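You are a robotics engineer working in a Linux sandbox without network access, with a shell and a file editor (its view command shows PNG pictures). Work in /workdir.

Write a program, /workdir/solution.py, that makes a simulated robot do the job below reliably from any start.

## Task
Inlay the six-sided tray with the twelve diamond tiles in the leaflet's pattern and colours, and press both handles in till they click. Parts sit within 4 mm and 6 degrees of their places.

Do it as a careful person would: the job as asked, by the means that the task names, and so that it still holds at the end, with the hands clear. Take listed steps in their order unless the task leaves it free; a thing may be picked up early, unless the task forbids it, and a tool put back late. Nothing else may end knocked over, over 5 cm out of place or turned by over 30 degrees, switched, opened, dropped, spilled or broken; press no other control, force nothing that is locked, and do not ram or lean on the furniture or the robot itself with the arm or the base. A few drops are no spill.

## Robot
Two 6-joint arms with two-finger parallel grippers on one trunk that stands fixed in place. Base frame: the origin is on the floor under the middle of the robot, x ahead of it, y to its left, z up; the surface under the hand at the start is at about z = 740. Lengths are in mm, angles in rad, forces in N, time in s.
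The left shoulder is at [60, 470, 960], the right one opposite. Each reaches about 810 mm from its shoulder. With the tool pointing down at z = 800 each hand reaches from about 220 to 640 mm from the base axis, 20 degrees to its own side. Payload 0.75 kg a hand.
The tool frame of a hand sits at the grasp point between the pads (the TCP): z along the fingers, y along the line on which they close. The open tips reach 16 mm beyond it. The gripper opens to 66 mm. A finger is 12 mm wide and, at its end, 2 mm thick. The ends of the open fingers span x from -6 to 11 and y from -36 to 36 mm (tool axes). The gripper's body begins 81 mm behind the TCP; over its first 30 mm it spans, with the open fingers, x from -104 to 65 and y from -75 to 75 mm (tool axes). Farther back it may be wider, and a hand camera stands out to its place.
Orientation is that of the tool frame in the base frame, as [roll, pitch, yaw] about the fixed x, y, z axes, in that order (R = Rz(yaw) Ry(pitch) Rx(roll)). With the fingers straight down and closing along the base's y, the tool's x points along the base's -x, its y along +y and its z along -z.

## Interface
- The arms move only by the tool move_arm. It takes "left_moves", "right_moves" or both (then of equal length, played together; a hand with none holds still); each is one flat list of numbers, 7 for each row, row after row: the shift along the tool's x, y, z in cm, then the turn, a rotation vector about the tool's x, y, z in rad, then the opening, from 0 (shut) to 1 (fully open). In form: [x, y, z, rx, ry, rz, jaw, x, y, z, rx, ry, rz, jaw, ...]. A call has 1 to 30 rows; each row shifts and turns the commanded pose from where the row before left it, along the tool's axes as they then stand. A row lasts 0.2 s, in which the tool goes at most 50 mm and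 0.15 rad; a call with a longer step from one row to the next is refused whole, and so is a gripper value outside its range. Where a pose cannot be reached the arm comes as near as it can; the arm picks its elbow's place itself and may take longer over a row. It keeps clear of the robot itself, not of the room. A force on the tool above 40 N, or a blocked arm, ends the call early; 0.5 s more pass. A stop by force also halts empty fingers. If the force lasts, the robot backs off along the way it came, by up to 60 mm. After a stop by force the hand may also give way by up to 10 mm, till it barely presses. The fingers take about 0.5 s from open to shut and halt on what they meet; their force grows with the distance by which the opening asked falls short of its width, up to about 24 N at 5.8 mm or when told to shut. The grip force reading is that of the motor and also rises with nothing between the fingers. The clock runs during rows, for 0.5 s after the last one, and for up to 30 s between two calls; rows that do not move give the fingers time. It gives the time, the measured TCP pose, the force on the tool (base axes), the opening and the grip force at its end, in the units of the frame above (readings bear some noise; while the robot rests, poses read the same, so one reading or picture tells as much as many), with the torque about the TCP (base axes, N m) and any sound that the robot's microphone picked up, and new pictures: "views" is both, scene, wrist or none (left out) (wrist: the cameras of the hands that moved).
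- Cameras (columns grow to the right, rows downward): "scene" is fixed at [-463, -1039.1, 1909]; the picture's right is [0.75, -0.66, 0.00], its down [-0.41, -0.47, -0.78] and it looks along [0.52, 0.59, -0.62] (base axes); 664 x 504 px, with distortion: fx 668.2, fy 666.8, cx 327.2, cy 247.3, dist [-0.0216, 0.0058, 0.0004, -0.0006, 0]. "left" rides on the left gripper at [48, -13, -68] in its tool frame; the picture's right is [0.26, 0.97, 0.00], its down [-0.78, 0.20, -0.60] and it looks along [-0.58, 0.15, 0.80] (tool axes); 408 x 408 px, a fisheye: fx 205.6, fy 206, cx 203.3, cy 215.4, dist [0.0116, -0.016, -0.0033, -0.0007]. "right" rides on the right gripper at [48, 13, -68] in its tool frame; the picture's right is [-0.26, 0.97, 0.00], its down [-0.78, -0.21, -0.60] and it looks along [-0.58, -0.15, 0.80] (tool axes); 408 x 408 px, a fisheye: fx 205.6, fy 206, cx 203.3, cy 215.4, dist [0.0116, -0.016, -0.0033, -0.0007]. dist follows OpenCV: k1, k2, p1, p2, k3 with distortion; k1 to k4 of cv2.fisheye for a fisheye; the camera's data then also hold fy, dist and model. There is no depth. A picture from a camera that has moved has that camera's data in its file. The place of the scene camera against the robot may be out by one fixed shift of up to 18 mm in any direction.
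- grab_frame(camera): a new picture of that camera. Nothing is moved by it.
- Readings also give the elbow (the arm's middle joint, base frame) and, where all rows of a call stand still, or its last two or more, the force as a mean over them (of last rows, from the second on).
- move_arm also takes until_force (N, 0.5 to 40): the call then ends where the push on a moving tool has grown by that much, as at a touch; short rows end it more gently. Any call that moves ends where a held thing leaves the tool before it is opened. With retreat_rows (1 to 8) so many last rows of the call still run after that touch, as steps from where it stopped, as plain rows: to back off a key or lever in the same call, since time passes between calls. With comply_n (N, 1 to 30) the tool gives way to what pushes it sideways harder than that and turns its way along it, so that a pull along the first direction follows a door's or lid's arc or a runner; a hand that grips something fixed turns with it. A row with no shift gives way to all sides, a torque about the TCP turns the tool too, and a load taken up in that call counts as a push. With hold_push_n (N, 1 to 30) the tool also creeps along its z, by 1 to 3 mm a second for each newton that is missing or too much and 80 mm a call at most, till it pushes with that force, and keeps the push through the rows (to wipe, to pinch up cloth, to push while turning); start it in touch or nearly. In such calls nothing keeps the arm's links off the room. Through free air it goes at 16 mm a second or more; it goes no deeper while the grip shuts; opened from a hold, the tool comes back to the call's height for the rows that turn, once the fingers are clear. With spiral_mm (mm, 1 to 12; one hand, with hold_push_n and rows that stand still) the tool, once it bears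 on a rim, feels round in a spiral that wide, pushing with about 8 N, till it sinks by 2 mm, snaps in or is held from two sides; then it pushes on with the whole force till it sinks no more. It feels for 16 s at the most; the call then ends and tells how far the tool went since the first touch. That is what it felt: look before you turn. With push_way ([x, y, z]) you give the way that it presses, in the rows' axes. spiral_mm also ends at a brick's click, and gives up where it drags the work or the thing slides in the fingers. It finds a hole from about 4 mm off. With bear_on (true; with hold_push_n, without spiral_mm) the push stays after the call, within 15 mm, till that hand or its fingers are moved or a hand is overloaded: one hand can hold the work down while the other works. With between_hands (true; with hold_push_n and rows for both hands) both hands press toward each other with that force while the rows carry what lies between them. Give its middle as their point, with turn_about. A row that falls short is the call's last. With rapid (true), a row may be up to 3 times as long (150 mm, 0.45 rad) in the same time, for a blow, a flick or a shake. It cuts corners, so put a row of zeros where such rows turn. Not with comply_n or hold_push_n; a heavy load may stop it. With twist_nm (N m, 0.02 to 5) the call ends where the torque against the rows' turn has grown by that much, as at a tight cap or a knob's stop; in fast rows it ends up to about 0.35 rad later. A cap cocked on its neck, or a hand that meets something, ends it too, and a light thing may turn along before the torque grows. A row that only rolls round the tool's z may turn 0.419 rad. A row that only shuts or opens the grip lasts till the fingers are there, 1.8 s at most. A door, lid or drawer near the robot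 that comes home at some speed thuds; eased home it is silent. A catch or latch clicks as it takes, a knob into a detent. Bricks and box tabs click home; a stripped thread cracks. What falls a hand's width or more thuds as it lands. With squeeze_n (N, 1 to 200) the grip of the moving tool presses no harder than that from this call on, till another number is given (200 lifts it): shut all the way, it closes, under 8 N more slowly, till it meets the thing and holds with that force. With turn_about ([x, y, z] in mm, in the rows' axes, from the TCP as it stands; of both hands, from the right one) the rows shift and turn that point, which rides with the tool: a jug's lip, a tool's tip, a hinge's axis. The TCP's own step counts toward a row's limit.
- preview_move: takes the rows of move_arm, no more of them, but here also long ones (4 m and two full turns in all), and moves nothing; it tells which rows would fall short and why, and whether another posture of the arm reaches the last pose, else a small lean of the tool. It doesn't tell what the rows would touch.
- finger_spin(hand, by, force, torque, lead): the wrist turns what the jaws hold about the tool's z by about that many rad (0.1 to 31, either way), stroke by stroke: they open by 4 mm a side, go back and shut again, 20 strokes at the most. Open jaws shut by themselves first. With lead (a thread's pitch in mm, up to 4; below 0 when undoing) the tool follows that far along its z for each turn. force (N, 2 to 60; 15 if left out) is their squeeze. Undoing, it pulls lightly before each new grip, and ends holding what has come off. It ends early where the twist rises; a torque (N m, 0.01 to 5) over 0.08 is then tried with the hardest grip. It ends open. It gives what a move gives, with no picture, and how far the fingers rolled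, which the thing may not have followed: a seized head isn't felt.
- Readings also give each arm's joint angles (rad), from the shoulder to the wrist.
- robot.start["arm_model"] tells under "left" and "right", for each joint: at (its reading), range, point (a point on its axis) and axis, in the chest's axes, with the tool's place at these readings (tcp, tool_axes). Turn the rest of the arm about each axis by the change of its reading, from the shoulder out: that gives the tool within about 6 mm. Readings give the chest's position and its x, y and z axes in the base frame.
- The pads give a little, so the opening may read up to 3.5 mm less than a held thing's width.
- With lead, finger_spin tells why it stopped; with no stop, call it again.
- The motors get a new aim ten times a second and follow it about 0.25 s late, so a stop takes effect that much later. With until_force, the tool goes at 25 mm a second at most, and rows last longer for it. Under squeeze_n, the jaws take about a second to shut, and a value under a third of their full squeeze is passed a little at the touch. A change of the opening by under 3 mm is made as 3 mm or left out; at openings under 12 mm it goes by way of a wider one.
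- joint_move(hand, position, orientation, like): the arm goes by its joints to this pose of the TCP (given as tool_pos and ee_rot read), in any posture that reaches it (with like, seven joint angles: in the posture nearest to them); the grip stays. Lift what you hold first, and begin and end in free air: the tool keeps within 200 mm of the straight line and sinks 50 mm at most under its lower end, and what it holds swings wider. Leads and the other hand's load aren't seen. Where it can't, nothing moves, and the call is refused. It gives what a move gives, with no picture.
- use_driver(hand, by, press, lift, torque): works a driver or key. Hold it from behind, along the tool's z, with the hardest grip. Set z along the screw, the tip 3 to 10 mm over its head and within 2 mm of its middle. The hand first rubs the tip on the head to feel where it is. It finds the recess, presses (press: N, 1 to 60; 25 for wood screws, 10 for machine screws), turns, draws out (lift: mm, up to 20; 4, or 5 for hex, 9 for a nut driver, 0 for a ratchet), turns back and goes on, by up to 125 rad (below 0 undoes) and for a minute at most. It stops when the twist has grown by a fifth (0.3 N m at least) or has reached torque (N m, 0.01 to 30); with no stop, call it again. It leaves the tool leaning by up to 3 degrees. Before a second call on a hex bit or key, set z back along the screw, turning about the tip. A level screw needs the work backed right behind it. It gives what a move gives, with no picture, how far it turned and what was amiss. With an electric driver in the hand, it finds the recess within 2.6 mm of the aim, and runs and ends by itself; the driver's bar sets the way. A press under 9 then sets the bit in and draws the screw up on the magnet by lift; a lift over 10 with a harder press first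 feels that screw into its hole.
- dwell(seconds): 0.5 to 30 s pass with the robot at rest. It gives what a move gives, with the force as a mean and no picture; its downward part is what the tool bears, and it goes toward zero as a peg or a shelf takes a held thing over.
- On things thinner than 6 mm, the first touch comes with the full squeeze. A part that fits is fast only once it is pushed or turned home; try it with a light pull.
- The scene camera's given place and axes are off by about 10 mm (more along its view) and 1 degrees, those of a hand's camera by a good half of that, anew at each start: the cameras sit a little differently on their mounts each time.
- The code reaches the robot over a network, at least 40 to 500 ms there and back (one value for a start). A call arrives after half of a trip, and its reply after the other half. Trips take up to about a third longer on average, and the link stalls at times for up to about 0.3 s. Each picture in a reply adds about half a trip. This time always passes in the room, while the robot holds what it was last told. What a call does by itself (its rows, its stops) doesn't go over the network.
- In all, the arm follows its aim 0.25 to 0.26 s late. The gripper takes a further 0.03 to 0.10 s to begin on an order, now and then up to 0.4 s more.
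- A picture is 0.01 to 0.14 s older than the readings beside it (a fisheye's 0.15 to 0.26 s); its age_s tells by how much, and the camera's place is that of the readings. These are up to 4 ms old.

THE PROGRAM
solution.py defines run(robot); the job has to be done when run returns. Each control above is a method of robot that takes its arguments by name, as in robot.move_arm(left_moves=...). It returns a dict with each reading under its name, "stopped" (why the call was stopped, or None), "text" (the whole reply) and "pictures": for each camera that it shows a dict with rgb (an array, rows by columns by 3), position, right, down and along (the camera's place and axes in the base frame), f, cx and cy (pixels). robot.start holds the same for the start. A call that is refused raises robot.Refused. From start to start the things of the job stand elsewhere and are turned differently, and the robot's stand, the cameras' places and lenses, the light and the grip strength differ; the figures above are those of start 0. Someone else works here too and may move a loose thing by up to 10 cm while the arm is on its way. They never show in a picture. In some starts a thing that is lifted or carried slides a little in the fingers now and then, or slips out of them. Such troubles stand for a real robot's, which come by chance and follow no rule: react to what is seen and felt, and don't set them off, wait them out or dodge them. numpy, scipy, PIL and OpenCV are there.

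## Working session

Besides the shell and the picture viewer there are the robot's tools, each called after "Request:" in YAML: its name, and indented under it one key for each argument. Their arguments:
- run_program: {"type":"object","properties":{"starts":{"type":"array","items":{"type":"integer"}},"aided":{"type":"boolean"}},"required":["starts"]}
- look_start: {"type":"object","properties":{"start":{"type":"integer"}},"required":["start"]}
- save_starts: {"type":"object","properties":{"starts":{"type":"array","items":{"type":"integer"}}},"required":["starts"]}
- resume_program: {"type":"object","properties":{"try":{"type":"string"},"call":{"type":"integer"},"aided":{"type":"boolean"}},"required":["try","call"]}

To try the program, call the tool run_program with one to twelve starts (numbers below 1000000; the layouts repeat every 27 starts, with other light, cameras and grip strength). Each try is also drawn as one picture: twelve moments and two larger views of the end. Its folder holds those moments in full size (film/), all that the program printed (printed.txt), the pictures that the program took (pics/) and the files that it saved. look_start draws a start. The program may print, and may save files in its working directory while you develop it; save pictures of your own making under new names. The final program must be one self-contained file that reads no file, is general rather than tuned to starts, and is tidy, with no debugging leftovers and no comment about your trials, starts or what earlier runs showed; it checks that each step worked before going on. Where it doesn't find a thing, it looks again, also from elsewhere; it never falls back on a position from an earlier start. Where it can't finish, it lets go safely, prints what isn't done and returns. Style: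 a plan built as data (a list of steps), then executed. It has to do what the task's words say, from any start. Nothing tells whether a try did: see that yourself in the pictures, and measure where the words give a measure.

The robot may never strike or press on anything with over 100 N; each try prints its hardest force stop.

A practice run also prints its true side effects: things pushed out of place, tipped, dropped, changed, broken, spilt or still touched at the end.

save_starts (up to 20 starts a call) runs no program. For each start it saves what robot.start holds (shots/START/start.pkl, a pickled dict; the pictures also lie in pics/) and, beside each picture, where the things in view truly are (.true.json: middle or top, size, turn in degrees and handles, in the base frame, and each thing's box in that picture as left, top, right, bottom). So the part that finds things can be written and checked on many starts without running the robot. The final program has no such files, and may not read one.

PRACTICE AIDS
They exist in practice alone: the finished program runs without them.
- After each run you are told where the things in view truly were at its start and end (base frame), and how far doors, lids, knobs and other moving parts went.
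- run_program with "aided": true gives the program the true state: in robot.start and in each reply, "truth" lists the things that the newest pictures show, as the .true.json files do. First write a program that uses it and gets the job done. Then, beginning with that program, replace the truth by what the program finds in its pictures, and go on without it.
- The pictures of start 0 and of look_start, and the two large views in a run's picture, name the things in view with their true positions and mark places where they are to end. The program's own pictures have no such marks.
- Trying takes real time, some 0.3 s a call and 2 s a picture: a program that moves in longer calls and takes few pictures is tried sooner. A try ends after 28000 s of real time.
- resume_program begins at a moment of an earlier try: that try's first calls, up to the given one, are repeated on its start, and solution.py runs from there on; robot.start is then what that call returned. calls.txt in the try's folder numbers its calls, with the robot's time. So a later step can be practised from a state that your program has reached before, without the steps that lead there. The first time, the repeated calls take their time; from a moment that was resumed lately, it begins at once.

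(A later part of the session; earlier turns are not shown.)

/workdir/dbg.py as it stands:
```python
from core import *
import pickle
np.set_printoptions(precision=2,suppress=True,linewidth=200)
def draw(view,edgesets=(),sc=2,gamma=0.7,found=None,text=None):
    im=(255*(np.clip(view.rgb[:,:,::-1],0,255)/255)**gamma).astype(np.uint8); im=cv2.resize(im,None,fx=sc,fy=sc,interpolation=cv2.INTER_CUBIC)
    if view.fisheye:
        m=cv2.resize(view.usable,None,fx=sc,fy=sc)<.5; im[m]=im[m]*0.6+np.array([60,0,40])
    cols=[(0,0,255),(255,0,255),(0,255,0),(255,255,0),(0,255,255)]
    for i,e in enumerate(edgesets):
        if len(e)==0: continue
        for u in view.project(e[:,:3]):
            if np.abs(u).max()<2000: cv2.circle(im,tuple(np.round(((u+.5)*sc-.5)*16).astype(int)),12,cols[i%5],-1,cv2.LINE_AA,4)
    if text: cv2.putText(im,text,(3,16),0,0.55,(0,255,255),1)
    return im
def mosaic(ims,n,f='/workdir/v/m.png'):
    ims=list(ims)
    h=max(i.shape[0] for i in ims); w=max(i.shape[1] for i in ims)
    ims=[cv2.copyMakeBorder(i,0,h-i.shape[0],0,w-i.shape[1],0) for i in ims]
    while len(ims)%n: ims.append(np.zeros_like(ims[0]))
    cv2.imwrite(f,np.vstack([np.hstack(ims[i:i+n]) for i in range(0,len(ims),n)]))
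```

```bash
cd /workdir && cat src/g_bench.py
```

```text
# ---------------------------------------------------------------- the work place

LEAST_ROOM = 0.08                   # joint room that a planned pose has to leave


def backed(T, distance):
    """The hand drawn back as nearly upward as the plane of its fingers allows."""
    return shifted(T, distance * unit(UP - T[2, 1] * T[:3, 1]))


class Bench:
    """What is known of the board and the things on it, and the means to look at them."""

    def __init__(self, robot):
        self.rig = Rig(robot)
        self.arms, self.things = self.rig.arms, []
        self.leaflet = self.scheme = None

    @property
    def board(self):
        return self.rig.tray @ pose((-TRAY_ON_BOARD, 0, 0))

    def lying(self, *without):
        """The things that no hand holds."""
        return [thing for thing in self.things if thing not in without + tuple(arm.load for arm in self.arms)]

    def relief(self, *without):
        faces = [face for thing in self.lying(*without) for face in thing.faces()]
        faces += fixture_faces(self.board, self.rig.tray)
        return Relief(faces + ([] if self.leaflet is None else leaflet_faces(self.leaflet)))

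    def solids_near(self, place, reach, *without):
        return [solid for thing in self.lying(*without) if np.linalg.norm(thing.place - place) < reach
                for solid in thing.solids()]

    def hiding(self, thing, place):
        """The solids that may hide a part of a thing at this place."""
        by_tray = np.linalg.norm(place - self.rig.tray[:3, 3]) < 220
        return self.solids_near(place, 130, thing) + [placed(solid, self.rig.tray) for solid in TRAY_SOLIDS if by_tray]

    def at_home(self, home):
        return next((thing for thing in self.things if thing.home == home), None)

    def slot_near(self, tile, shift, turn):
        """The free slot of its colour that a tile is this near to; an inner one counts once it is walled in."""
        for slot in SLOTS:
            if (self.scheme[lie_of(slot)] == tile.stuff and self.at_home(slot) in (None, tile)
                    and np.less(apart(twin_near(tile.kept, slot_pose(slot)), slot_pose(slot)), (shift, turn)).all()
                    and (is_outer(slot) or all(self.at_home(other) for other in neighbours_of(slot)[:2]))):
                return slot
        return None

    def tiles_in_tray(self):
        """The tiles in the tray, the outermost first."""
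        tiles = [thing for thing in self.lying() if isinstance(thing, Tile) and thing.in_tray]
        return sorted(tiles, key=lambda tile: -np.linalg.norm(tile.kept[:2, 3]))

    def note_homes(self):
        """A tile that lies flat on the tray's floor, about in a slot, belongs there."""
        for tile in self.tiles_in_tray():
            flat = abs(tile.kept[2, 3] - TILE_LEVEL) < 3.5 and tile.kept[2, 2] > math.cos(6 * DEG)
            tile.home = self.slot_near(tile, 15, 20) if flat else None

    def burdens(self, thing):
        """The things that lie on this one."""
        points = apply(thing.T, thing.POINTS)
        return [other for other in self.lying(thing) if np.linalg.norm(other.place - thing.place) < 110
                and other.place[2] > thing.place[2] + 2
                and (Relief(other.faces()).height(points) > thing.place[2] + 6).sum() > 3]

    def arm_near(self, place):
        return min(self.arms, key=lambda arm: np.linalg.norm(place - shoulder(arm.hand)))

    # ---- getting about

    def park_pose(self, arm):
        return pose((340, 470 * arm.side, 980), tool_axes(0, 0))

    def park(self, arm):
        if apart(arm.tool(), self.park_pose(arm))[0] > 60:
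            self.travel(arm, self.park_pose(arm))

    def travel(self, arm, goal):
        """Takes a hand to a pose in free air by the lowest way that is clear; the other hand gives room."""
        other, = [a for a in self.arms if a is not arm]
        if not arm.synced:
            arm.sync(raised(arm.tool(), 40))
        if np.linalg.norm(goal[:2, 3] - other.tool()[:2, 3]) < 420 and apart(goal, self.park_pose(arm))[0] > 1:
            self.park(other)
        relief, parts, start = self.relief(), hand_parts(max(arm.jaw, arm.reading("width"))), arm.tool()
        if arm.load:
            parts.append((apply(inv(arm.grip), arm.load.POINTS), 10, np.max(arm.load.RADII)))
        parts, solve = [(points, 10, below) for points, _, below in parts], arm.solver()
        for level in (0, 830, 860, 900, 950, 1000):
            first, last = (raised(T, max(0, level - T[2, 3])) for T in (start, goal))
            if min(joint_room(solve(first)), joint_room(solve(last))) < -0.01:
                continue
            way = np.array([arm.tool(q) for q in arm.path_between(solve(first), solve(last), 15)])
            if relief.clearance(way, parts).min() > 8:
                break
        else:
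            first, last = self.park_pose(arm), raised(goal, 30)
            arm.go(raised(start, 30), 20)
        for T in [T for T, end in ((first, start), (last, goal)) if apart(T, end)[0] > 1] + [goal]:
            arm.go(T, 40)

    def viewpoint(self, arm, point, distance, aside=0.0, heading=None, leans=(0, 10, 20, 30, 38)):
        """A pose from which the hand's camera sees a point from about this far, clear of the fingers."""
        solve, relief = arm.solver(), self.relief()
        radial = math.atan2(*(point - shoulder(arm.hand))[1::-1])
        for farther, lean in itertools.product((1, 1.25, 1.6, 2), leans):
            R = tool_axes(radial if heading is None else heading, lean * DEG)
            T = pose(point - R @ (arm.mount[:3, 3] + farther * distance * unit([-0.2, aside, 1])), R)
            if joint_room(solve(T)) > LEAST_ROOM and relief.clearance(T[None], hand_parts(JAW_OPEN))[0] > 20:
                return T
        raise Trouble("there is no place to look from")

    # ---- looking

    def look(self, arm):
        """A picture, from which the grip on a held thing and the arm's errors are brought up to date."""
        view = arm.look()
        if arm.load:
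            self.check_grip(view)
            self.mask(view)
        view.has_tray = self.calibrate(view)
        self.mask(view)
        return view

    def look_at(self, arm, point, distance, **manner):
        arm.jaw = JAW_OPEN
        self.travel(arm, self.viewpoint(arm, point, distance, **manner))
        return self.look(arm)

    def mask(self, view):
        arm = view.arm
        if arm.load:
            arm.load.T = arm.tool() @ inv(arm.grip)
            for part in arm.load.parts():
                view.cover(part)

    def calibrate(self, view, starts=None):
        """Learns from the tray, if the view shows enough of it, where the hand is against it."""
        tray = self.rig.tray
        solids = self.solids_near(tray[:3, 3], 200) + [placed(TILE_HALO, tile.T) for tile in self.tiles_in_tray()]
        if np.linalg.norm(view.T[:3, 3] - tray[:3, 3]) > 450:
            return False
        if len(shown_edges(view, moved_edges(TRAY_EDGES, tray), solids)) < 50:
            return False
        view.fit = fit = fit_tray(self.rig, view, solids, starts)
        if fit.share < 0.66 or fit.met < 40:
            return False
        self.rig.learn_from(view, fit)
        return True

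    def check_grip(self, view):
        """Measures how the held thing lies in the fingers."""
        arm = view.arm
        thing, tool = arm.load, arm.tool()
        if arm.reading("width") < min(grip.width for grip in thing.GRIPS) - 5:
            raise Trouble(f"the {thing} has slipped out of the fingers")
        expected, info = tool @ inv(arm.grip), spread((4, 1, 3), (6, 6, 3), tool)
        solids = self.hiding(thing, expected[:3, 3])
        fit = thing.fit([view], expected, info, (8, 5, 3, 2, 2), solids)
        for wide in (0.5, 1, 1.6):
            if thing.trusts(fit) and fit.share > 0.78:
                break
            guess, _ = search(lambda poses: thing.match([view], tool @ poses), [inv(arm.grip)],
                              wide * np.array(thing.SLIP), 400, 12)
            fit = max(fit, thing.fit([view], tool @ guess, spread((3, 1.5, 3), 5, tool), solids=solids),
                      key=lambda f: f.merit + 100 * thing.match([view], f.T[None])[0])
        if not thing.trusts(fit):
            raise Trouble(f"the {thing} cannot be made out in the fingers")
        arm.grip = inv(fit.T) @ tool

    def find_tray(self, arm):
        """Looks at the tray from close by, wherever it may have got to."""
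        arm.jaw = JAW_OPEN
        for distance, heading in ((230, -60), (260, -35), (300, -15)):
            self.travel(arm, self.viewpoint(arm, apply(self.rig.tray, [0, 40 * arm.side, 15]), distance,
                                            heading=heading * arm.side * DEG))
            view = arm.look()
            T, _ = spot_tray(view, self.rig.tray[:3, 3], (120, 120))
            if self.calibrate(view, [T, self.rig.tray]) and view.fit.share > 0.75:
                return view
        raise Trouble("the tray was not found")

    def find_tray_again(self):
        self.rig.unsettle_tray(10, 2)
        self.find_tray(self.arms[0])

    def get_ready(self):
        """Measures the cameras and the arms, finds the tray and reads the leaflet."""
        rig, spots = self.rig, []
        for arm in sorted(self.arms, key=lambda arm: -abs(arm.tool()[1, 3])):
            arm.sync(self.park_pose(arm))
        outlook = {arm: pose((430, 150 * arm.side, 1000), tool_axes(-30 * arm.side * DEG, 10 * DEG)) for arm in self.arms}
        for arm in self.arms:
            views = [arm.look()]
            for T in (shifted(outlook[arm], (-20, 130 * arm.side, 0)), outlook[arm]):
                self.travel(arm, T)
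                views.append(arm.look())
            if fit_mount(arm, views).share < 0.6:
                raise Trouble(f"the {arm.hand} hand's fingers cannot be made out")
            arm.tint = board_tint(views)
            spots.append(spot_tray(views[-1], TRAY_GUESS, (220, 270)))
        T, _ = max(spots, key=lambda spot: spot[1])
        rig.state[:3] = [T[0, 3], T[1, 3], wrap(yaw_of(T), math.pi)]
        rig.unsettle_tray(20, 3)
        views = []
        for arm in self.arms[::-1]:
            self.find_tray(arm)
            self.travel(arm, outlook[arm])
            views.append(self.look(arm))
        self.leaflet, self.scheme, rating = read_leaflet(views, self.board)
        if rating < 0.15:
            raise Trouble("the leaflet could not be read")

    # ---- finding the loose things

    def locate(self, thing, views, place):
        """The best fit, in the first view, of a thing that lies somewhere near a place."""
        best, solids = None, self.hiding(thing, place)
        for T in thing.guesses(views, place, self.relief(thing)):
            fit = thing.fit(views[:1], T, spread(3, 4), solids=solids)
            best = fit if best is None or fit.merit > best.merit else best
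            if thing.trusts(best) and best.share > 0.93:
                break
        return best

    def accept(self, thing, view, fit):
        """Gives a thing its fitted pose; one that lies flat on the board also tells how the hand stands."""
        T = fit.T = twin_near(fit.T, thing.T)
        for lying in twins(thing.LYING):
            level = flat_pose(T[0, 3], T[1, 3], BOARD_TOP, yaw_of(T @ inv(lying))) @ lying
            if (apart(level, T)[1] < 5 and (self.relief(thing).height(apply(level, thing.POINTS), 2) == BOARD_TOP).all()
                    and self.rig.learn_level(view, fit, level)):
                break
        thing.T = fit.T
        self.note_homes()

    def refind(self, thing, view):
        """Fits a thing near its known pose; tells whether it was there."""
        fit = thing.fit([view], thing.T, spread(4, 4), (9, 6, 4, 2.5, 2), self.hiding(thing, thing.place))
        there = thing.trusts(fit) and thing.shows(view, fit.T)
        if there:
            self.accept(thing, view, fit)
        return there

    def places_of(self, thing, views, centre, half):
        """Where the views show a thing's stuff that belongs to no other known thing."""
        others = [other for other in self.lying(thing)
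                  if other.stuff == thing.stuff or isinstance(thing, Tile) and other.home is None]
        for view in views:
            view.arm.frame_mask(view)
            view.cover(hull_points(np.vstack(leaflet_faces(self.leaflet)), 7))
            for part in [part for other in others for part in other.parts()]:
                view.cover(part, grow=2)
        places = seeds(views, thing.stuff, np.r_[centre[:2], BOARD_TOP + 10], half, *thing.SEEDS)
        for view in views:
            view.arm.frame_mask(view)
        return places

    def is_new(self, thing, T):
        """Whether a thing found at this pose is not just another, known one."""
        return all(type(other) is not type(thing) or apart(T, other.T)[0] > 8 for other in self.lying(thing))

    def study(self, thing, place, earlier=()):
        """Looks closely from two sides at a place; tells whether the thing was found about there."""
        arm = self.arm_near(place)
        views = [self.look_at(arm, place, 175, aside=aside) for aside in (0.45, -0.45)][::-1]
        for seed in self.places_of(thing, views, place, (130, 130))[:3]:
            near = best_views(views, seed, 2)
            fit = self.locate(thing, near + best_views(earlier, seed, 2), seed)
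            if fit and thing.trusts(fit) and self.is_new(thing, fit.T):
                thing.T = fit.T
                if near[0] is views[0]:
                    self.accept(thing, near[0], fit)
                return True
        return False

    def find_again(self, thing):
        if not self.study(thing, thing.place):
            raise Trouble(f"a {thing} has gone from its place")

    def survey(self):
        """Finds every loose thing afresh, and looks from further places while one is missing."""
        self.things = [thing for thing in self.things if thing.home is not None]
        wanted = [Tile(self.rig, colour, self.board) for colour in COLOURS for _ in range(4)]
        wanted += [Handle(self.rig, "brass", self.board) for _ in range(2)]
        for thing in self.things:
            wanted.remove(next(other for other in wanted if other.stuff == thing.stuff))
        views = []
        for outlooks in ([(-40, 290, 310), (150, 310, 290), (0, 60, 290)],
                         [(-110, 200, 210), (-110, 400, 210), (40, 420, 210), (190, 400, 210), (120, 220, 210), (0, 50, 200)]):
            for arm in self.arms:
                views += [self.look_at(arm, apply(self.board, [x, y * arm.side, 5]), distance, heading=0.0)
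                          for x, y, distance in outlooks]
            for closely in (False, True):
                tried = []
                for thing in list(wanted):
                    if (closely or isinstance(thing, Tile)) and self.seek(thing, views, closely, tried):
                        self.things.append(thing)
                        self.note_homes()
                        wanted.remove(thing)
            if not wanted:
                return
        raise Trouble("not found: " + ", ".join(map(str, wanted)))

    def seek(self, thing, views, closely, tried):
        """Finds one more thing of a kind: a flat tile in the survey's views, others by a closer look."""
        for place in self.places_of(thing, views, self.board[:3, 3], (270, 530)):
            if any(stuff == thing.stuff and np.linalg.norm(place - p) < 30 for stuff, p in tried):
                continue
            if closely and self.study(thing, place, views):
                return True
            near = best_views(views, place, 2)
            if not closely and near:
                T = next(thing.guesses(near, place, self.relief()))
                fit = thing.fit(near[:1], T, spread((4, 4, 2), (1, 1, 6)), solids=self.solids_near(place, 130))
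                inside = np.abs(apply(inv(self.board), fit.T[:3, 3]))[:2] < np.array(BOARD_HALF) - 10
                if fit.met >= 50 and fit.share > 0.88 and inside.all() and self.is_new(thing, fit.T):
                    thing.T = flat_pose(*fit.T[:2, 3], T[2, 3], yaw_of(fit.T))
                    return True
            tried.append((thing.stuff, place))
        return False
```

```bash
cd /workdir && cat src/f_find.py
```

```text
# ---------------------------------------------------------------- finding things


def fit_mount(arm, views):
    """Finds where the camera sits on the hand from the dark outline of the open fingers."""
    nominal, edges = CAMERA_MOUNT[arm.hand], finger_edges(views[0].width)
    for view in views:
        view.T, view.usable = nominal, view.lit
    light = cv2.GaussianBlur(np.log(np.mean([view.rgb.mean(2) for view in views], 0) + 10), (0, 0), 1.5)
    shifts = np.array(list(itertools.product(np.arange(-18, 18.1, 1.5), repeat=3)))
    outside, inside = (view.sample(view.project(edges[::3, POINT] + way * edges[::3, OUT] + shifts[:, None]), light)
                       for way in (2.0, -1.0))
    rating = np.minimum(outside - inside, 0.9).sum(1)
    best = [shifts[np.argmax(rating - 99 * (shifts[:, 2] != depth))] for depth in np.unique(shifts[:, 2])[::2]]
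    fit = max((fit_edges(views, edges, np.eye(4), spread(8, 0.7), (5, 3, 2, 2), start=pose(shift)) for shift in best),
              key=lambda f: f.met)
    arm.mount = inv(fit.T) @ nominal
    for view in views:
        arm.frame(view)
    return fit


def grid_in(outline, step):
    """Points spread over a convex outline."""
    low, high = outline.min(0), outline.max(0)
    points = np.array(list(itertools.product(*(np.arange(a + (b - a) % step / 2, b, step) for a, b in zip(low, high)))))
    return points[(at_height(points, 0.5) @ prism(outline, 0, 1)[:, :3].T + prism(outline, 0, 1)[:, 3]).max(1) < 0]


def ring_of(outline, count):
    return np.vstack([np.linspace(a, b, count, endpoint=False) for a, b in zip(outline, np.roll(outline, -1, 0))])


def best_views(views, place, count):
    """The views that show the surroundings of a place best."""
    around = place + at_height(grid_in(hexagon(50), 20), 0)
    merit = [view.sees(view.project(around)).mean() ** 2 / np.linalg.norm(view.T[:3, 3] - place) for view in views]
    return [views[k] for k in np.argsort(merit)[::-1][:count] if merit[k] > 0]


TRAY_RIM = at_height(np.vstack([ring_of(hexagon(106), 8)]
                               + [grid_in(rectangle(-50, 50, s * 117, s * 133), 12) for s in (1, -1)]), RIM_TOP)
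TRAY_IN = np.vstack([TRAY_RIM, at_height(ring_of(hexagon(60), 3), RIM_TOP)])
TRAY_OUT = at_height(np.array([p for p in ring_of(hexagon(124), 9) if abs(p[1]) < 120]
                              + [(x, s * 147) for x in range(-50, 51, 12) for s in (1, -1)]), RIM_TOP / 2)


def spot_tray(view, centre, half):
    """The tray's rough pose by its dark wood, and how well it matches (0 to 1)."""
    def rate(poses):
        return (agreement([view], "walnut", carried(poses, TRAY_IN))
                - agreement([view], "walnut", carried(poses, TRAY_OUT))) / 2
    places = seeds([view], "walnut", centre + RIM_TOP * UP, half, 55, 0.15, 120, 3) + [centre + RIM_TOP * UP]
    return search(rate, [pose(p - RIM_TOP * UP) for p in places], (25, 25, 3, 1, 1, 5), 400, 12)


def fit_tray(rig, view, solids, starts=None):
    """Fits the tray in a view, from as many starts as the doubt about it calls for."""
    tray, doubt = rig.tray, rig.sighting(view)[1]
    wide = math.sqrt(doubt[0, 0] + doubt[1, 1])
    pixels = 3 * wide * view.focal[0] / np.linalg.norm(view.T[:3, 3] - tray[:3, 3])
    reaches = [r for r in (10, 6) if r < 1.6 * pixels] + [4, 2.5, 2]
    starts = starts or [tray] + [shifted(tray, wide * rot_z(k * 60 * DEG)[0]) for k in range(6) if wide > 4]

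    def hiding(T):
        return [placed(solid, T) for solid in TRAY_SOLIDS] + [placed(solid, T @ inv(tray)) for solid in solids]
    return max((fit_edges([view], TRAY_EDGES, tray, np.linalg.inv(doubt), reaches, hiding, start=start)
                for start in starts), key=lambda fit: fit.met)


def read_leaflet(views, board):
    """The leaflet's pose, the colour that it gives the tiles of each lie, and how well that matches."""
    spots = at_height(np.vstack([ring_of(TILE_CORNERS * 0.6, 1), [[0, 0]]]), 0)
    points = [drawn(np.vstack([apply(slot_pose(slot), spots) for slot in SLOTS if lie_of(slot) == lie])) for lie in LIES]
    schemes = list(itertools.permutations(COLOURS))

    def rate_schemes(poses):
        shown = {colour: [agreement(views, colour, carried(poses, p)) for p in points] for colour in ("blue", "green")}
        return np.array([sum(3 * shown[colour][scheme.index(colour)] - sum(shown[colour]) for colour in shown)
                         for scheme in schemes]) / (8 * len(views))
    starts = np.array([flat_pose(board[0, 3] + x, board[1, 3] + y, TABLE_TOP, yaw * DEG)
                       for x in range(240, 420, 9) for y in range(-240, 241, 6) for yaw in range(-21, 22, 7)])
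    starts = starts[np.argsort(-rate_schemes(starts).max(0))[:30]]
    T, rating = search(lambda poses: rate_schemes(poses).max(0), starts, (5, 4, 1, 0, 0, 4), 300, 8)
    return T, dict(zip(LIES, schemes[rate_schemes(T[None]).argmax()])), rating


# The hand's pose in the thing's frame, the jaws' widths shut and open, a cost, and whether it serves to fit the thing.
Grip = namedtuple("Grip", "T width opening cost fitting", defaults=[True])


def grip_pose(R, point, way, depth):
    """The hand with axes R whose fingertips' foremost corner lies this deep along way, beyond the point."""
    tips = point + way * (depth - TIP_HALF * abs(R[:, 0] @ way))
    return pose(tips - TIP * R[:, 2], R)


class Thing:
    """A loose part. One that lies in the tray keeps its pose in the tray's frame."""

    def __init__(self, rig, stuff, T):
        self.rig, self.stuff, self.home, self.in_tray = rig, stuff, None, False
        self.T, self.mishaps = T, np.zeros(len(self.GRIPS))

    @property
    def T(self):
        return self.rig.tray @ self.kept if self.in_tray else self.kept

    @T.setter
    def T(self, T):
        local = inv(self.rig.tray) @ T
        self.in_tray = np.linalg.norm(local[:2, 3]) < LUG_OUT
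        self.kept = local if self.in_tray else T

    @property
    def place(self):
        return self.T[:3, 3]

    def trusts(self, fit):
        return fit.share >= self.LEAST_SHARE and fit.met >= self.LEAST_MET

    def shows(self, view, T):
        """Whether the view has the thing's colour at this pose."""
        return agreement([view], self.stuff, apply(T, self.INSIDE)[None])[0] > -0.3

    def on_table(self):
        return (apply(self.T, self.POINTS)[:, 2] - self.RADII).min() < (TABLE_TOP + BOARD_TOP) / 2

    def shun(self, grip):
        """Makes a grip that has failed, and those like it, dearer."""
        self.mishaps += [0.5 * np.less(apart(other.T, grip.T), (12, 16)).all() for other in self.GRIPS]

    def rests(self, relief):
        return lambda poses: relief.rested(poses, self.POINTS, self.RADII)


class Tile(Thing):
    POINTS, RADII = at_height(np.vstack([ring_of(TILE_CORNERS, 14), grid_in(TILE_CORNERS, 8)]), -TILE_THICK), 0.0
    INSIDE = at_height(np.vstack([ring_of(TILE_CORNERS * 0.85, 6), ring_of(TILE_CORNERS * 0.45, 2)]), 0)
    OUTSIDE = at_height(ring_of(TILE_CORNERS * 1.22, 8), -3)
    LYING, LEAST_SHARE, LEAST_MET, SEEDS = raised(np.eye(4), TILE_THICK), 0.78, 34, (12, 0.3, 55)
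    SLIP = (6, 1, 5, 3, 14, 3)              # how it may shift and turn in the fingers, in tool axes
    GRIPS = [Grip(grip_pose(tool_axes(heading * DEG, lean * DEG), along * rot_z(heading * DEG)[:, 0], -UP, 5.5 + abs(lean) / 30),
                  TILE_WIDTH, opening, 0.3 * (lean / 30) ** 2 + 0.1 * (lean < 0) + abs(along) / 20 + (60 - opening) / 20)
             for heading in (30, -30, 150, 210) for lean in range(-20, 36, 5) for along in (0, 8, -8) for opening in (60, 54)]
    shoves = 0

    def __str__(self):
        return f"{self.stuff} tile"

    def parts(self):
        return [apply(self.T, np.vstack([at_height(TILE_CORNERS, z) for z in (0, -TILE_THICK)]))]

    def faces(self):
        return np.split(self.parts()[0], 2)

    def solids(self):
        return [placed(TILE_SOLID, self.T)]

    def match(self, views, poses):
        return (agreement(views, self.stuff, carried(poses, self.INSIDE))
                - agreement(views, self.stuff, carried(poses, self.OUTSIDE))) / (2 * len(views))

    def judge(self, view, edges, inner, outer):
        """Takes a step for the tile's edge if what lies inside it is like the face farther in."""
        face = view.project(edges[:, POINT] - 5 * edges[:, OUT])[:, None]
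        gap = np.log(view.sample(inner) + 12) - np.log(view.sample(face) + 12)
        light = gap.mean(2)
        unlike = (light / 0.3) ** 2 + ((gap - light[..., None]) ** 2).sum(2) / 0.14 ** 2
        return np.exp(-0.5 * unlike * view.sees(face)) * (0.75 + 0.25 * view.sample(inner, view.evidence(self.stuff)))

    def fit(self, views, T, info, reaches=(6, 4, 2.5, 2), solids=()):
        return fit_edges(views, TILE_EDGES, T, info, reaches, solids, self.judge)

    def guesses(self, views, place, relief):
        """Poses near a place that suit the colours in the views: lying flat first, then leaning."""
        def rate(poses):
            return self.match(views, poses)
        flat = [pose(place, rot_z(yaw * DEG)) for yaw in range(0, 180, 15)]
        yield search(rate, flat, (9, 9, 0, 0, 0, 10), 200, 8, self.rests(relief))[0]
        for way in range(0, 360, 60):
            tilt = rot(25 * DEG * rot_z(way * DEG)[0])
            leaning = [pose(place, tilt @ T[:3, :3]) for T in flat]
            yield search(rate, leaning, (8, 8, 0, 6, 6, 10), 200, 8, self.rests(relief))[0]


def handle_grips():
    grips = []
    for turn, lean, back in itertools.product(range(-130, 131, 10), range(-20, 41, 10), (0, math.pi)):
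        R = rot_x(turn * DEG) @ tool_axes(back, lean * DEG)
        for depth, x in itertools.product((3.5, 5.5, 10.0), (0, 20, -20)):
            shallow = max(0.0, 6 - depth + TIP_HALF * math.sin(abs(lean) * DEG))
            if shallow < 4 and (x == 0 or depth == 5.5):
                grips.append(Grip(grip_pose(R, np.array([x, 0, 0]), rot_x(turn * DEG) @ -UP, depth), 12.0, 24,
                                  0.3 * (lean / 30) ** 2 + 0.1 * shallow + abs(x) / 50, abs(turn) >= 40 and x == 0))
    for turn, side, x, back in itertools.product(range(30, 181, 10), (1, -1), (HOLE_X, -HOLE_X), (1, -1)):
        R = rot_x(side * turn * DEG) @ tool_axes(back * math.pi / 2, 0)
        across = rot_x(side * math.pi / 2) @ -UP
        if 60 <= turn <= 120:
            T = grip_pose(R, np.array([x, 0, -16.5 - (90 - turn) / 12]), across, 5.0)
            grips.append(Grip(T, 2 * POST_RADIUS, 22, 0.6 + 0.3 * ((turn - 90) / 30) ** 2, False))
        for way, depth in ((R[:, 2], 5.0), (across, 6.2)):
            grips.append(Grip(grip_pose(R, np.array([x, 0, -28.5]), way, depth), 2 * COLLAR_RADIUS, 26, 2.0, False))
    return grips


class Handle(Thing):
    BALLS = np.array([(x, 0, 0, BAR_RADIUS + 0.4) for x in np.linspace(-46, 46, 24)] + [
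        (x, 0, -z, radius) for x in (-HOLE_X, HOLE_X) for z, radius in
        [(z, POST_RADIUS) for z in range(6, 25, 4)] + [(28, COLLAR_RADIUS), (33, PEG_RADIUS), (36, PEG_RADIUS)]])
    POINTS, RADII, INSIDE = BALLS[:, :3], BALLS[:, 3], BALLS[:24, :3]
    SPINES = [(np.c_[np.linspace(-49, 49, 13), np.zeros((13, 2))], 0, BAR_RADIUS, 0.22),
              (np.array([(x, 0, -z) for x in (-HOLE_X, HOLE_X) for z in (11, 17, 23)]), 2, POST_RADIUS, 0.16),
              (np.array([(x, 0, -28.5) for x in (-HOLE_X, HOLE_X)]), 2, COLLAR_RADIUS, 0.07)]
    BEYOND = np.array([(s * (BAR_HALF + d), 0, 0) for s in (1, -1) for d in (3.5, 5)])
    LYING, LEAST_SHARE, LEAST_MET, SEEDS = pose((0, 0, 6.2), rot_x(91.5 * DEG)), 0.52, 50, (18, 0.05, 90)
    SLIP = (6, 1, 5, 22, 12, 3)
    GRIPS = handle_grips()

    def __str__(self):
        return "handle"

    def parts(self):
        return [apply(self.T, part[::3]) for part in HANDLE_PARTS]

    def faces(self):
        return [at_height(hexagon(r * 0.95), r) + p for p, r in zip(apply(self.T, self.POINTS), self.RADII)]

    def solids(self):
        return [placed(prism(rectangle(-BAR_HALF, BAR_HALF, -BAR_RADIUS, BAR_RADIUS), -BAR_RADIUS, BAR_RADIUS), self.T)] + [
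            placed(prism(hexagon(COLLAR_RADIUS) + [x, 0], -COLLAR_DEPTH, 0), self.T) for x in (-HOLE_X, HOLE_X)]

    def match(self, views, poses):
        """How well each pose puts brass on the handle's rods and none beside them."""
        total = -0.1 * agreement(views, "brass", carried(poses, self.BEYOND))
        for view, (spine, axis, radius, weight) in itertools.product(views, self.SPINES):
            middle = carried(poses, spine)
            across = unit(np.cross(poses[:, None, :3, axis], middle - view.T[:3, 3]))
            for sign, reach in ((1, radius - 1.8), (-1, radius + 2.5)):
                total += sign * weight * agreement([view], "brass", np.hstack([middle + reach * across, middle - reach * across]))
        return total / len(views)

    @staticmethod
    def judge(view, edges, inner, outer):
        brass = view.evidence("brass")
        is_peg = edges[:, EDGE, None] >= FIRST_PEG
        return np.where(is_peg, 0.8, 0.6 + 0.4 * view.sample(inner, brass)) * (0.6 - 0.4 * view.sample(outer, brass))

    def fit(self, views, T, info, reaches=(6, 4, 2.5, 2), solids=()):
        return fit_edges(views, handle_edges, T, info, reaches, solids, self.judge)

    def guesses(self, views, place, relief):
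        """The poses near a place that suit the colours in the views best, standing, leaning or lying."""
        def rate(poses):
            return self.match(views, poses)
        found = [search(rate, [pose(place, rot_z(yaw * DEG) @ rot_x(roll * DEG)) for yaw in range(first, first + 180, 12)],
                        (16, 16, 0, 2, 2, 8), 300, 7, self.rests(relief)) for roll in (0, 60, 90, 125) for first in (-45, 135)]
        found = [search(rate, [T], (3, 3, 4, 6, 6, 3), 200, 9) for T, _ in sorted(found, key=lambda f: -f[1])[:3]]
        return [T for T, rating in sorted(found, key=lambda f: -f[1]) if rating > max(f[1] for f in found) - 0.04]
```

```bash
cd /workdir && grep -n '!' runs/026_start20/log.txt | cut -c1-150; awk '$1>=740 && $1<=800' runs/026_start20/log.txt | cut -c1-190
```

```text
400:785  ! set_tile Trouble('the cream tile cannot be made out in the fingers')
401:785 ! lay_tile Trouble('the cream tile cannot be made out in the fingers')
447:916  ! set_tile Trouble('the cream tile cannot be made out in the fingers')
448:916 ! lay_tile Trouble('the cream tile cannot be made out in the fingers')
452:923 ! put_down Trouble('a move was stopped: stopped in row 12 (right hand): the held thing left the tool; the commanded pose is now the measured o
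543:1115  ! set_tile Trouble("a pose is beyond the right arm's reach")
544:1115 ! lay_tile Trouble("a pose is beyond the right arm's reach")
591:1238  ! set_tile Trouble("a pose is beyond the right arm's reach")
592:1238 ! lay_tile Trouble("a pose is beyond the right arm's reach")
808:1629  ! start_peg Trouble('the tray cannot be made out')
809:1629 ! fit_handle Trouble('the tray cannot be made out')
867:1790  ! start_peg Trouble('the handle has turned too far in the fingers')
868:1790 ! fit_handle Trouble('the handle has turned too far in the fingers')
1001:2167  ! pegs_of Trouble('the handle does not stand on its lug')
1002:2167 ! fit_handle Trouble('the handle does not stand on its lug')
1036:2259  ! pegs_of Trouble('the handle does not stand on its lug')
1037:2259 ! fit_handle Trouble('the handle does not stand on its lug')
740    tray view89 137 229 [ 0.8  0.2 -0.3] [ 0.16 -0.09  0.1 ]
740    refind view89 blue(456.0,-46.9,775.1 y150.8 t0.8) True (72, 72) [0.1 1.  0.4] [-0.1  0.2  0.6]
742   < set_jaw L 0 = 0.00 
746    go L (480.8,-24.1,785.2 y120.9 t25.8) miss [ 0.3 -1.2 -0.3] [-0.2 -0.2  0. ] F [-0.6, -1.3, 1.4]
748    go L (474.7,-27.6,785.2 y120.9 t25.8) miss [-0.9 -3.6  2.9] [-0.6 -0.4 -0.3] F [2.2, -1.2, -0.2]
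751    go L (474.7,-27.6,785.2 y120.9 t25.8) miss [ 0.8 -1.   2.9] [-0.1 -0.5 -0.2] F [4.1, -1.6, -0.3] push [-2. -1.  0.]
752    go L (476.5,-25.1,782.3 y121.3 t25.4) miss [-0.6 -1.1 -0. ] [-0.  -0.2  0.1] F [-1.8, 2.8, 0.9]
756   < set_jaw L 66.00 = 65.60 
758    tray view90 135 219 [-0.4 -1.3  0.1] [-0.11  0.04 -0.06]
758    refind view90 blue(454.4,-48.2,774.2 y150.2 t0.7) True (72, 72) [-1.5 -1.3 -0.9] [ 0.1 -0.  -0.6]
758  > set_tile  -90
758   > fetch 
758    > clear_away  []
758    < clear_away  = False 
758    > pick  <0.67 cream(562.2,-175.0,767.0 y89.6 t0.0) R w48/60 c0.07 tool-tilt15 ->(498.0,-25.0,783.0 y89.9 t0.0)>
769      tray view91 57 78 [-1.5 -0.7 -0.1] [-0.04  0.13  0.12]
769      refind view91 cream(562.6,-174.6,767.0 y89.4 t0.1) True (72, 72) [0.3 0.4 0. ] [ 0.  -0.1 -0.2]
772      refind view92 cream(562.2,-174.3,767.0 y89.3 t0.5) True (72, 72) [-0.3  0.3 -0. ] [-0.1 -0.4 -0.2]
774      go R (560.0,-177.8,785.8 y-120.6 t15.1) miss [-1.1  0.3 -1.9] [ 0.   0.2 -0.1] F [1.6, 0.1, 1.7]
776      go R (560.0,-177.8,777.8 y-120.6 t15.1) miss [ 0.3 -0.2  1.2] [-0.2 -0.   0. ] F [-0.5, -0.2, 0.9]
778     < set_jaw R 0 = 46.60 
781    < pick  = True 
781   < fetch  = <0.67 cream(562.2,-174.3,767.0 y89.3 t0.5) R w48/60 c0.07 tool-tilt15 ->(498.0,-25.0,783.0 y89.9 t0.0)> 
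781 ROOM 1.3 [-0.2  0.3]
785  ! set_tile Trouble('the cream tile cannot be made out in the fingers')
785 ! lay_tile Trouble('the cream tile cannot be made out in the fingers')
788 > put_down  R
788  < relay  = <0.12 cream(562.2,-174.3,767.0 y89.3 t0.5) R w47/55.6 c0.00 tool-tilt15 ->(457.1,-216.1,767.0 y-15.2 t0.0)> 
798   go R (454.5,-212.5,780.6 y134.8 t15.1) miss [-1.8 -1.3 -1.2] [-0.4  0.3  0. ] F [-1.5, -1.0, 0.7]
799  < set_jaw R 55.60 = 55.80 
```

```bash
cd /workdir && cat show.py; sed -n '440,455p;535,545p;586,593p' runs/026_start20/log.txt | cut -c1-210; python show.py 026_start20 93,105,106 1.3
```

```text
import sys,pickle,glob,cv2,numpy as np
from dbg import mosaic
def loadv(run):
    d=sorted(glob.glob(f'/workdir/runs/*{run}*'))[-1]; return pickle.load(open(d+'/views.pkl','rb'))
def pic(v,sc=1.5,gamma=.75,dots=True):
    im=(255*(v['rgb'][:,:,::-1]/255.)**gamma).astype(np.uint8); im=cv2.resize(im,None,fx=sc,fy=sc,interpolation=cv2.INTER_CUBIC)
    best={}
    for uv,met,sought,kind in v['drawn']:
        key=kind if kind=='tray' else (kind,)+tuple((uv.mean(0)//40).astype(int)) if len(uv) else 0
        if key not in best or met>=best[key][1]: best[key]=(uv,met,sought,kind)
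    for i,(uv,met,sought,kind) in enumerate(best.values()):
        for u in uv if dots else []: cv2.circle(im,tuple(np.round(((u+.5)*sc-.5)*16).astype(int)),11,(255,0,255) if kind=='tray' else (0,0,255),-1,cv2.LINE_AA,4)
    cv2.putText(im,f"{v['n']} {v['hand'][0]} "+' '.join(f'{b[1]}/{b[2]}' for b in best.values()),(3,16),0,0.5,(0,255,255),1)
    return im[:int(350*sc)]
if __name__=='__main__':
    V=loadv(sys.argv[1]); ns=[int(x) for x in sys.argv[2].split(',')]; sc=float(sys.argv[3]) if len(sys.argv)>3 else 1.25
    mosaic([pic(V[n],sc,dots=len(sys.argv)<5) for n in ns],min(len(ns),int(1640/408/sc)))
900      refind view109 cream(458.9,-213.8,766.9 y165.2 t0.1) True (72, 72) [-0.2  0.2  0.1] [ 0.4 -0.2 -0. ]
902      go R (456.0,-210.9,785.7 y135.2 t15.1) miss [1.2 1.1 0.9] [ 0.2 -0.1 -0.1] F [0.0, 0.5, 1.2]
904      go R (456.0,-210.9,777.7 y135.2 t15.1) miss [-0.1  0.   0.2] [ 0.2 -0.1 -0.2] F [-2.4, -1.5, 1.1]
906     < set_jaw R 0 = 46.60 
909    < pick  = True 
909   < fetch  = <0.63 cream(458.9,-213.8,766.9 y165.2 t0.1) R w48/60 c0.07 tool-tilt15 ->(497.6,-24.9,783.0 y-90.1 t0.0)> 
909 ROOM 1.1 [-0.7  0.3]
916  ! set_tile Trouble('the cream tile cannot be made out in the fingers')
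916 ! lay_tile Trouble('the cream tile cannot be made out in the fingers')
919 > put_down  R
919  < relay  = <0.09 cream(458.9,-213.8,766.9 y165.2 t0.1) R w47/55.6 c0.00 tool-tilt15 ->(457.2,-216.1,767.0 y-45.1 t0.0)> 
923 STOP stopped in row 12 (right hand): the held thing left the tool; the commanded pose is now the measured one
923 ! put_down Trouble('a move was stopped: stopped in row 12 (right hand): the held thing left the tool; the commanded pose is now the measured one')
924 < set_jaw R 9.00 = 9.90 
926 > survey 
929   tray view111 82 101 [-0.7 -0.8  0.5] [-0.1   0.07 -0.05]
1105    < pick  = True 
1105   < fetch  = <1.62 blue(334.7,-366.6,766.4 y78.9 t0.6) R w48/60 c0.41 tool-tilt35 ->(455.0,47.8,783.0 y149.9 t0.0)> 
1105 ROOM 0.9 [ 0.7 -1.1]
1111    grip view137 shift(tool) [-0.9 -0.7  0. ] turn [ 0.6  0.2 -0.2] [(42, 53)] w 46.6
1111    tray view137 202 277 [-0.9 -0.4  0.7] [-0.26  0.07 -0.08]
1114    go R (445.5,46.6,806.3 y179.5 t35.3) miss [1.4 0.2 1.4] [ 0.3 -0.4 -0.1] F [0.5, 0.5, 0.7]
1115    grip view138 shift(tool) [10.1  0.5 -0.3] turn [-4.9 -3.8  3. ] [(18, 53), (50, 61)] w 46.6
1115    tray view138 173 255 [-0.1  0.3 -0.1] [-0.03 -0.03  0.03]
1115  ! set_tile Trouble("a pose is beyond the right arm's reach")
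1115 ! lay_tile Trouble("a pose is beyond the right arm's reach")
1117 > put_down  R
1232    < pick  = True 
1232   < fetch  = <1.61 blue(341.4,-200.9,767.2 y103.3 t0.4) R w48/60 c0.41 tool-tilt35 ->(454.9,47.9,783.0 y149.9 t0.0)> 
1232 ROOM 1.0 [ 1.  -1.4]
1238    grip view154 shift(tool) [ 6.2 -0.2 -2. ] turn [-3.7 -9.6  3. ] [(39, 53), (46, 58)] w 46.6
1238    tray view154 203 278 [-0.2 -0.5  0.7] [-0.25 -0.04 -0.04]
1238  ! set_tile Trouble("a pose is beyond the right arm's reach")
1238 ! lay_tile Trouble("a pose is beyond the right arm's reach")
1240 > put_down  R
```

```bash
cd /workdir && python show.py 026_start20 93,110,138,154 1.0
```

```text
(no output)
```

View /workdir/v/m.png

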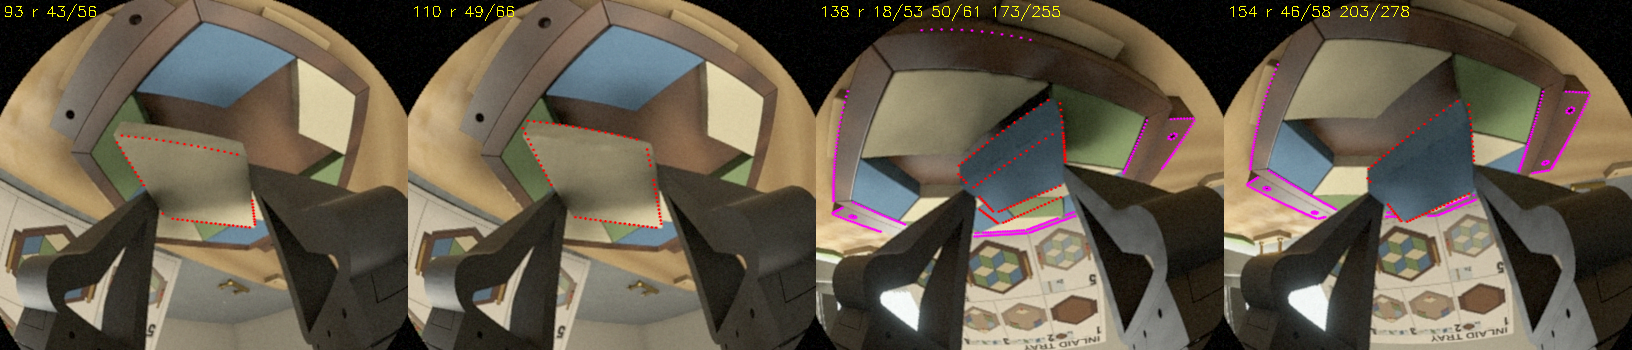

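```bash
cd /workdir && for d in runs/02[4-6]*; do echo $d $(ls $d/pics | wc -l) $(stat -c %y $(ls -tr $d/pics/* | head -1) | cut -c12-19) $(stat -c %y $d/log.txt | cut -c12-19) $(tail -n 20 $d/log.txt | grep -E 'DONE' | cut -c1-60); done; du -sh runs; df -h /workdir | tail -1; cat src/d_vision.py | sed -n 100,219p
```

```text
runs/024_start20 62 00:00:00 04:47:19
runs/024_start9 80 00:00:00 04:48:26
runs/025_start21 662 00:00:00 05:35:49 2725 UNDONE ['lay the tile at 0 degrees', 'lay the tile at 1
runs/026_start20 572 00:00:00 06:18:51 2412 DONE []
runs/026_start21 564 00:00:00 06:10:01 1692 UNDONE ['bring the tray within reach', 'lay the tile at
1.8G	runs
/dev/vda        252G  3.5G   78G   5% /
    """The best pose, and its rating, that a shrinking random search finds from these starts."""
    rng, poses, sizes = np.random.default_rng(0), np.array(starts), np.array(sizes, float)
    for k in range(rounds):
        poses = np.vstack([poses, scattered(poses[np.arange(count) % len(poses)], sizes * 0.75 ** k, rng)])
        poses = settle(poses) if settle else poses
        rating = rate(poses)
        order = np.argsort(-rating)[:max(3, count // (8 + 4 * k))]
        poses = poses[order]
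    return poses[0], float(rating[order[0]])


def seeds(views, stuff, centre, half, blur, least, spacing, most=8):
    """Places, on the level of the centre, around which the views show much of this stuff."""
    x, y = np.meshgrid(*(np.arange(-h, h + 1, 3.0) for h in half), indexing="ij")
    points = np.stack([x, y, 0 * x], -1) + centre
    total, weight = 0, 1e-3
    for view in views:
        uv = view.project(points)
        near = (200 / np.linalg.norm(points - view.T[:3, 3], axis=2)) ** 3
        total = total + near * view.sample(uv, view.evidence(stuff) + view.usable) / 2
        weight = weight + near * view.sample(uv, view.usable)
    amount, found = cv2.GaussianBlur(total / weight, (0, 0), blur / 3), []
    while len(found) < most and amount.max() > least:
        found.append(points[np.unravel_index(amount.argmax(), amount.shape)])
        amount[np.linalg.norm(points - found[-1], axis=2) < spacing] = 0
    return found


def shown_edges(view, edges, solids=()):
    """The rows of an edge table (base frame) that the view should show."""
    eye = view.T[:3, 3]
    to_eye = unit(eye - edges[:, POINT])
    facing = (to_eye * edges[:, WALL]).sum(1)
    keep = np.where(edges[:, FACING] > 0, facing > 0.3, (facing < -0.02) | (edges[:, FACING] == 0))
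    keep &= view.sees(view.project(edges[:, POINT]))
    edges = edges[keep]
    return edges[~blocked(eye, edges[:, POINT] + 0.3 * UP, solids)] if len(edges) else edges


def find_steps(view, edges, reach, judge=None):
    """Looks across each edge sample, up to reach pixels, for the step that it should make.

    judge(view, edges, inner, outer) rates a step by the pixels just inside and outside it.
    Gives the places found, the edges' normals in the picture, and a weight for each.
    """
    p = edges[:, POINT]
    uv = view.project(p)
    along = unit(view.project(p + 0.1 * edges[:, ALONG]) - uv)
    normal = np.c_[along[:, 1], -along[:, 0]]
    normal *= np.sign(((view.project(p + 0.1 * edges[:, OUT]) - uv) * normal).sum(1))[:, None]
    s = np.arange(-round(2 * reach) - 6, round(2 * reach) + 7) / 2
    line = uv[:, None] + s[None, :, None] * normal[:, None]
    profile = sum(view.sample(line + k * along[:, None]) for k in (-1, 0, 1)) / 3
    slope = (profile[:, 4:] + 2 * profile[:, 3:-1] - 2 * profile[:, 1:-3] - profile[:, :-4])[:, 3:-3] / 4
    s, clear = s[5:-5], view.sees(line)
    clear = clear[:, 1:-9] & clear[:, 9:-1]
    strength = np.linalg.norm(slope, axis=2)
    step = edges[:, STEP, None]
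    strength = np.where(step != 0, np.maximum(step * slope.sum(2) / math.sqrt(3), 0), strength)
    score = np.sqrt(strength / (profile[:, 5:-5].mean(2) + 40)) * np.exp(-0.7 * (s / reach) ** 2) * clear
    if judge:
        score = score * judge(view, edges, line[:, 1:-9], line[:, 9:-1])
    peak = (strength[:, 1:-1] >= strength[:, :-2]) & (strength[:, 1:-1] > strength[:, 2:])
    score = score[:, 1:-1] * peak
    rows, best = np.arange(len(p)), score.argmax(1)
    a, b, c = (strength[rows, best + k] for k in range(3))
    where = s[best + 1] + 0.25 * np.clip((a - c) / np.minimum(a - 2 * b + c, -1e-6), -1, 1)
    weight = np.clip((score[rows, best] - 0.08) / 0.2, 0, 1) * (b > 3)
    return uv + where[:, None] * normal, normal, weight


def sensitivity(view, points, normal, pivot):
    """Pixels along each normal for a nudge of the points about the pivot."""
    uv = view.project(points)
    g = np.stack([((view.project(points + 0.05 * e) - uv) * normal).sum(1) / 0.05 for e in np.eye(3)], 1)
    return uv, np.c_[g, np.cross(points - pivot, g)]


def spread(shift, turn, T=np.eye(4)):
    """Information matrix of a pose known to shift (mm) and turn (degrees) along the axes of T."""
    axes = np.kron(np.eye(2), T[:3, :3])
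    return axes @ np.diag(1 / np.r_[np.ones(3) * shift, np.ones(3) * turn * DEG] ** 2) @ axes.T


class Fit:
    """A fitted pose: T, its information, and how many edge samples were sought and met."""

    def __init__(self, T, info, sought, met):
        self.T, self.info, self.sought, self.met = T, info, sought, met
        self.share, self.merit = met / max(sought, 1), met - 0.6 * sought


def fit_edges(views, edges, T, info, reaches, solids=(), judge=None, start=None):
    """Moves a body from its expected pose T (information info) till its edges lie on those seen.

    edges is the body's edge table, or gives it for the eye's place in the body's frame.
    """
    expected, T = T, T if start is None else start
    for reach in reaches:
        found = []
        for view in views:
            rows = edges(apply(inv(T), view.T[:3, 3])) if callable(edges) else edges
            rows = shown_edges(view, moved_edges(rows, T), solids(T) if callable(solids) else solids)
            if len(rows):
                uv, normal, weight = find_steps(view, rows, reach, judge)
                found.append((view, apply(inv(T), rows[:, POINT]), uv, normal, weight))
        for scale in np.maximum(np.array([0.6, 0.35, 0.2, 0.15]) * reach, 0.45):
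            total, pull = info.copy(), info @ offset(expected, T)
            sought, met = 0, 0
            for view, local, uv, normal, weight in found:
                now, J = sensitivity(view, apply(T, local), normal, T[:3, 3])
                miss = ((uv - now) * normal).sum(1)
                w = weight / (1 + (miss / scale) ** 2) ** 2 / (1.0 + 0.25 * scale ** 2)
                total += J.T @ (J * w[:, None])
                pull += J.T @ (w * miss)
                good = (weight > 0.2) & (np.abs(miss) < 0.9)
                sought, met = sought + len(w), met + int(good.sum())
            T = nudged(T, np.linalg.solve(total, pull))
    return Fit(T, total, sought, met)
```

```bash
cd /workdir && grep -v ' go ' runs/026_start20/log.txt | awk '$1>=1570 && $1<=1795' | grep -E 'STROKE|grip|!|pick|fetch|tray view1[89][0-9].*' | cut -c1-170 | head -70
```

```text
1576   < pick  = True 
1576  < fetch  = <0.95 brass(701.4,317.8,747.8 y-99.5 t89.0) L w12/24 c0.17 tool-tilt30 ->(497.4,148.3,815.2 y-0.1 t0.0)> 
1583    grip view192 shift(tool) [0.8 3.3 3.4] turn [-2.  -1.   0.2] [(72, 111), (80, 131), (77, 129), (82, 111)] w 11.6
1583    tray view192 148 260 [-1.   1.1 -0.7] [ 0.09  0.08 -0.22]
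1588    grip view193 shift(tool) [ 0.3 -0.2 -0.3] turn [ 0.6 -0.   0.4] [(90, 111)] w 11.9
1588    tray view193 153 270 [-0.6 -0.2  0.1] [-0.06  0.08 -0.12]
1591    grip view194 shift(tool) [-0.  -0.1 -0.4] turn [ 0.5  0.3 -0.2] [(83, 111), (89, 111)] w 11.9
1591    tray view194 147 265 [ 0.1  0.2 -0.1] [ 0.01 -0.04 -0.01]
1601    grip view195 shift(tool) [-0.1 -0.2 -0.6] turn [-0.5  6.6  0.1] [(69, 107), (70, 107), (72, 107), (73, 107)] w 11.6
1601    tray view195 131 247 [-0.2  0.1 -0.2] [ 0.04 -0.   -0.06]
1601 STROKE 0 195 [-1.4  1.3 -0.1] [-1.4  1.3  0. ]
1615    grip view196 shift(tool) [-0.1 -0.3 -0.9] turn [-0.4  7.6  0.7] [(78, 105), (78, 105), (77, 105), (76, 105)] w 11.6
1615    tray view196 127 240 [-0.4 -0.1  0.1] [-0.05  0.06 -0.14]
1615 STROKE 0 196 [-1.5  1.5  0.6] [-1.2  1.2  0. ]
1629    grip view197 shift(tool) [-0.1  0.  -0.4] turn [-0.3  6.4 -0.6] [(63, 97), (68, 99), (66, 100), (63, 102)] w 11.6
1629  ! start_peg Trouble('the tray cannot be made out')
1629 ! fit_handle Trouble('the tray cannot be made out')
1658    tray view198 107 187 [ 0.  -0.2  0.1] [ 0.   -0.01 -0.1 ]
1741  > fetch 
1741   > pick  <0.77 brass(393.9,282.4,760.4 y30.0 t86.5) L w12/24 c0.05 tool-tilt14 ->(497.6,148.3,815.2 y-0.2 t0.0)>
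1772   < pick  = True 
1772  < fetch  = <0.77 brass(393.8,282.8,762.3 y29.7 t88.8) L w12/24 c0.05 tool-tilt9 ->(497.6,148.3,815.2 y-0.2 t0.0)> 
1790    grip view215 shift(tool) [-0.   1.1  0.9] turn [ 0.9 -1.2 -0.4] [(96, 130), (95, 127), (96, 142), (37, 76)] w 11.9
1790  ! start_peg Trouble('the handle has turned too far in the fingers')
1790 ! fit_handle Trouble('the handle has turned too far in the fingers')
```

```bash
cd /workdir && grep -v ' go ' runs/026_start20/log.txt | awk '$1>=2090 && $1<=2400' | grep -E 'STROKE|grip|!|pick|fetch|pegs_of|sweep|press|SOUND|survey|study' | cut -c1-190 | head -60
```

```text
2096   < pick  = True 
2096  < fetch  = <0.59 brass(608.0,-307.1,797.3 y93.2 t1.0) R w12/24 c0.00 tool-tilt61 ->(497.0,-101.2,815.2 y179.8 t0.0)> 
2118    grip view246 shift(tool) [ 0.  -1.5 -0.3] turn [5.4 2.8 0.5] [(88, 113), (91, 117), (88, 116), (88, 116)] w 11.9
2123    grip view247 shift(tool) [ 0.   0.  -0.4] turn [ 0.  -0.1 -0.2] [(91, 113)] w 11.9
2126    grip view248 shift(tool) [-0.2  0.2  1.1] turn [-2.1 -1.1 -1. ] [(88, 115), (89, 114)] w 11.9
2136    grip view249 shift(tool) [ 0.  -0.1 -0.1] turn [0.4 1.5 0.6] [(78, 104), (72, 106), (74, 105), (74, 106)] w 11.9
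2136 STROKE 0 249 [ 0.6 -0.6 -3.8] [ 1.6 -4.6  0. ]
2145  > pegs_of  brass(500.5,-102.7,810.3 y179.8 t4.1) -1.00
2167  ! pegs_of Trouble('the handle does not stand on its lug')
2167 ! fit_handle Trouble('the handle does not stand on its lug')
2169 > survey 
2205  > study  brass(477.4,23.5,755.0 y-0.2 t0.0) [480.4, -110.5, 765.0] [view252 view253 view254 view255 view256 view257]
2214  < study  = True [1.0s]
2245  > pegs_of  brass(498.8,-101.7,809.4 y-179.9 t13.5) -1.00
2259  ! pegs_of Trouble('the handle does not stand on its lug')
2259 ! fit_handle Trouble('the handle does not stand on its lug')
2259 > survey 
2294  > study  brass(477.4,23.5,755.0 y-0.2 t0.0) [480.4, -110.5, 765.0] [view265 view266 view267 view268 view269 view270]
2304  < study  = True [1.1s]
2340  > pegs_of  brass(497.9,-101.7,809.0 y178.8 t17.8) -1.00
2357  < pegs_of  = [[-0.5, 0.6, -6.6], [-0.5, 0.4, -6.9]] 
2357  > press_home  -1.00
2375 SOUND heard: snap
```

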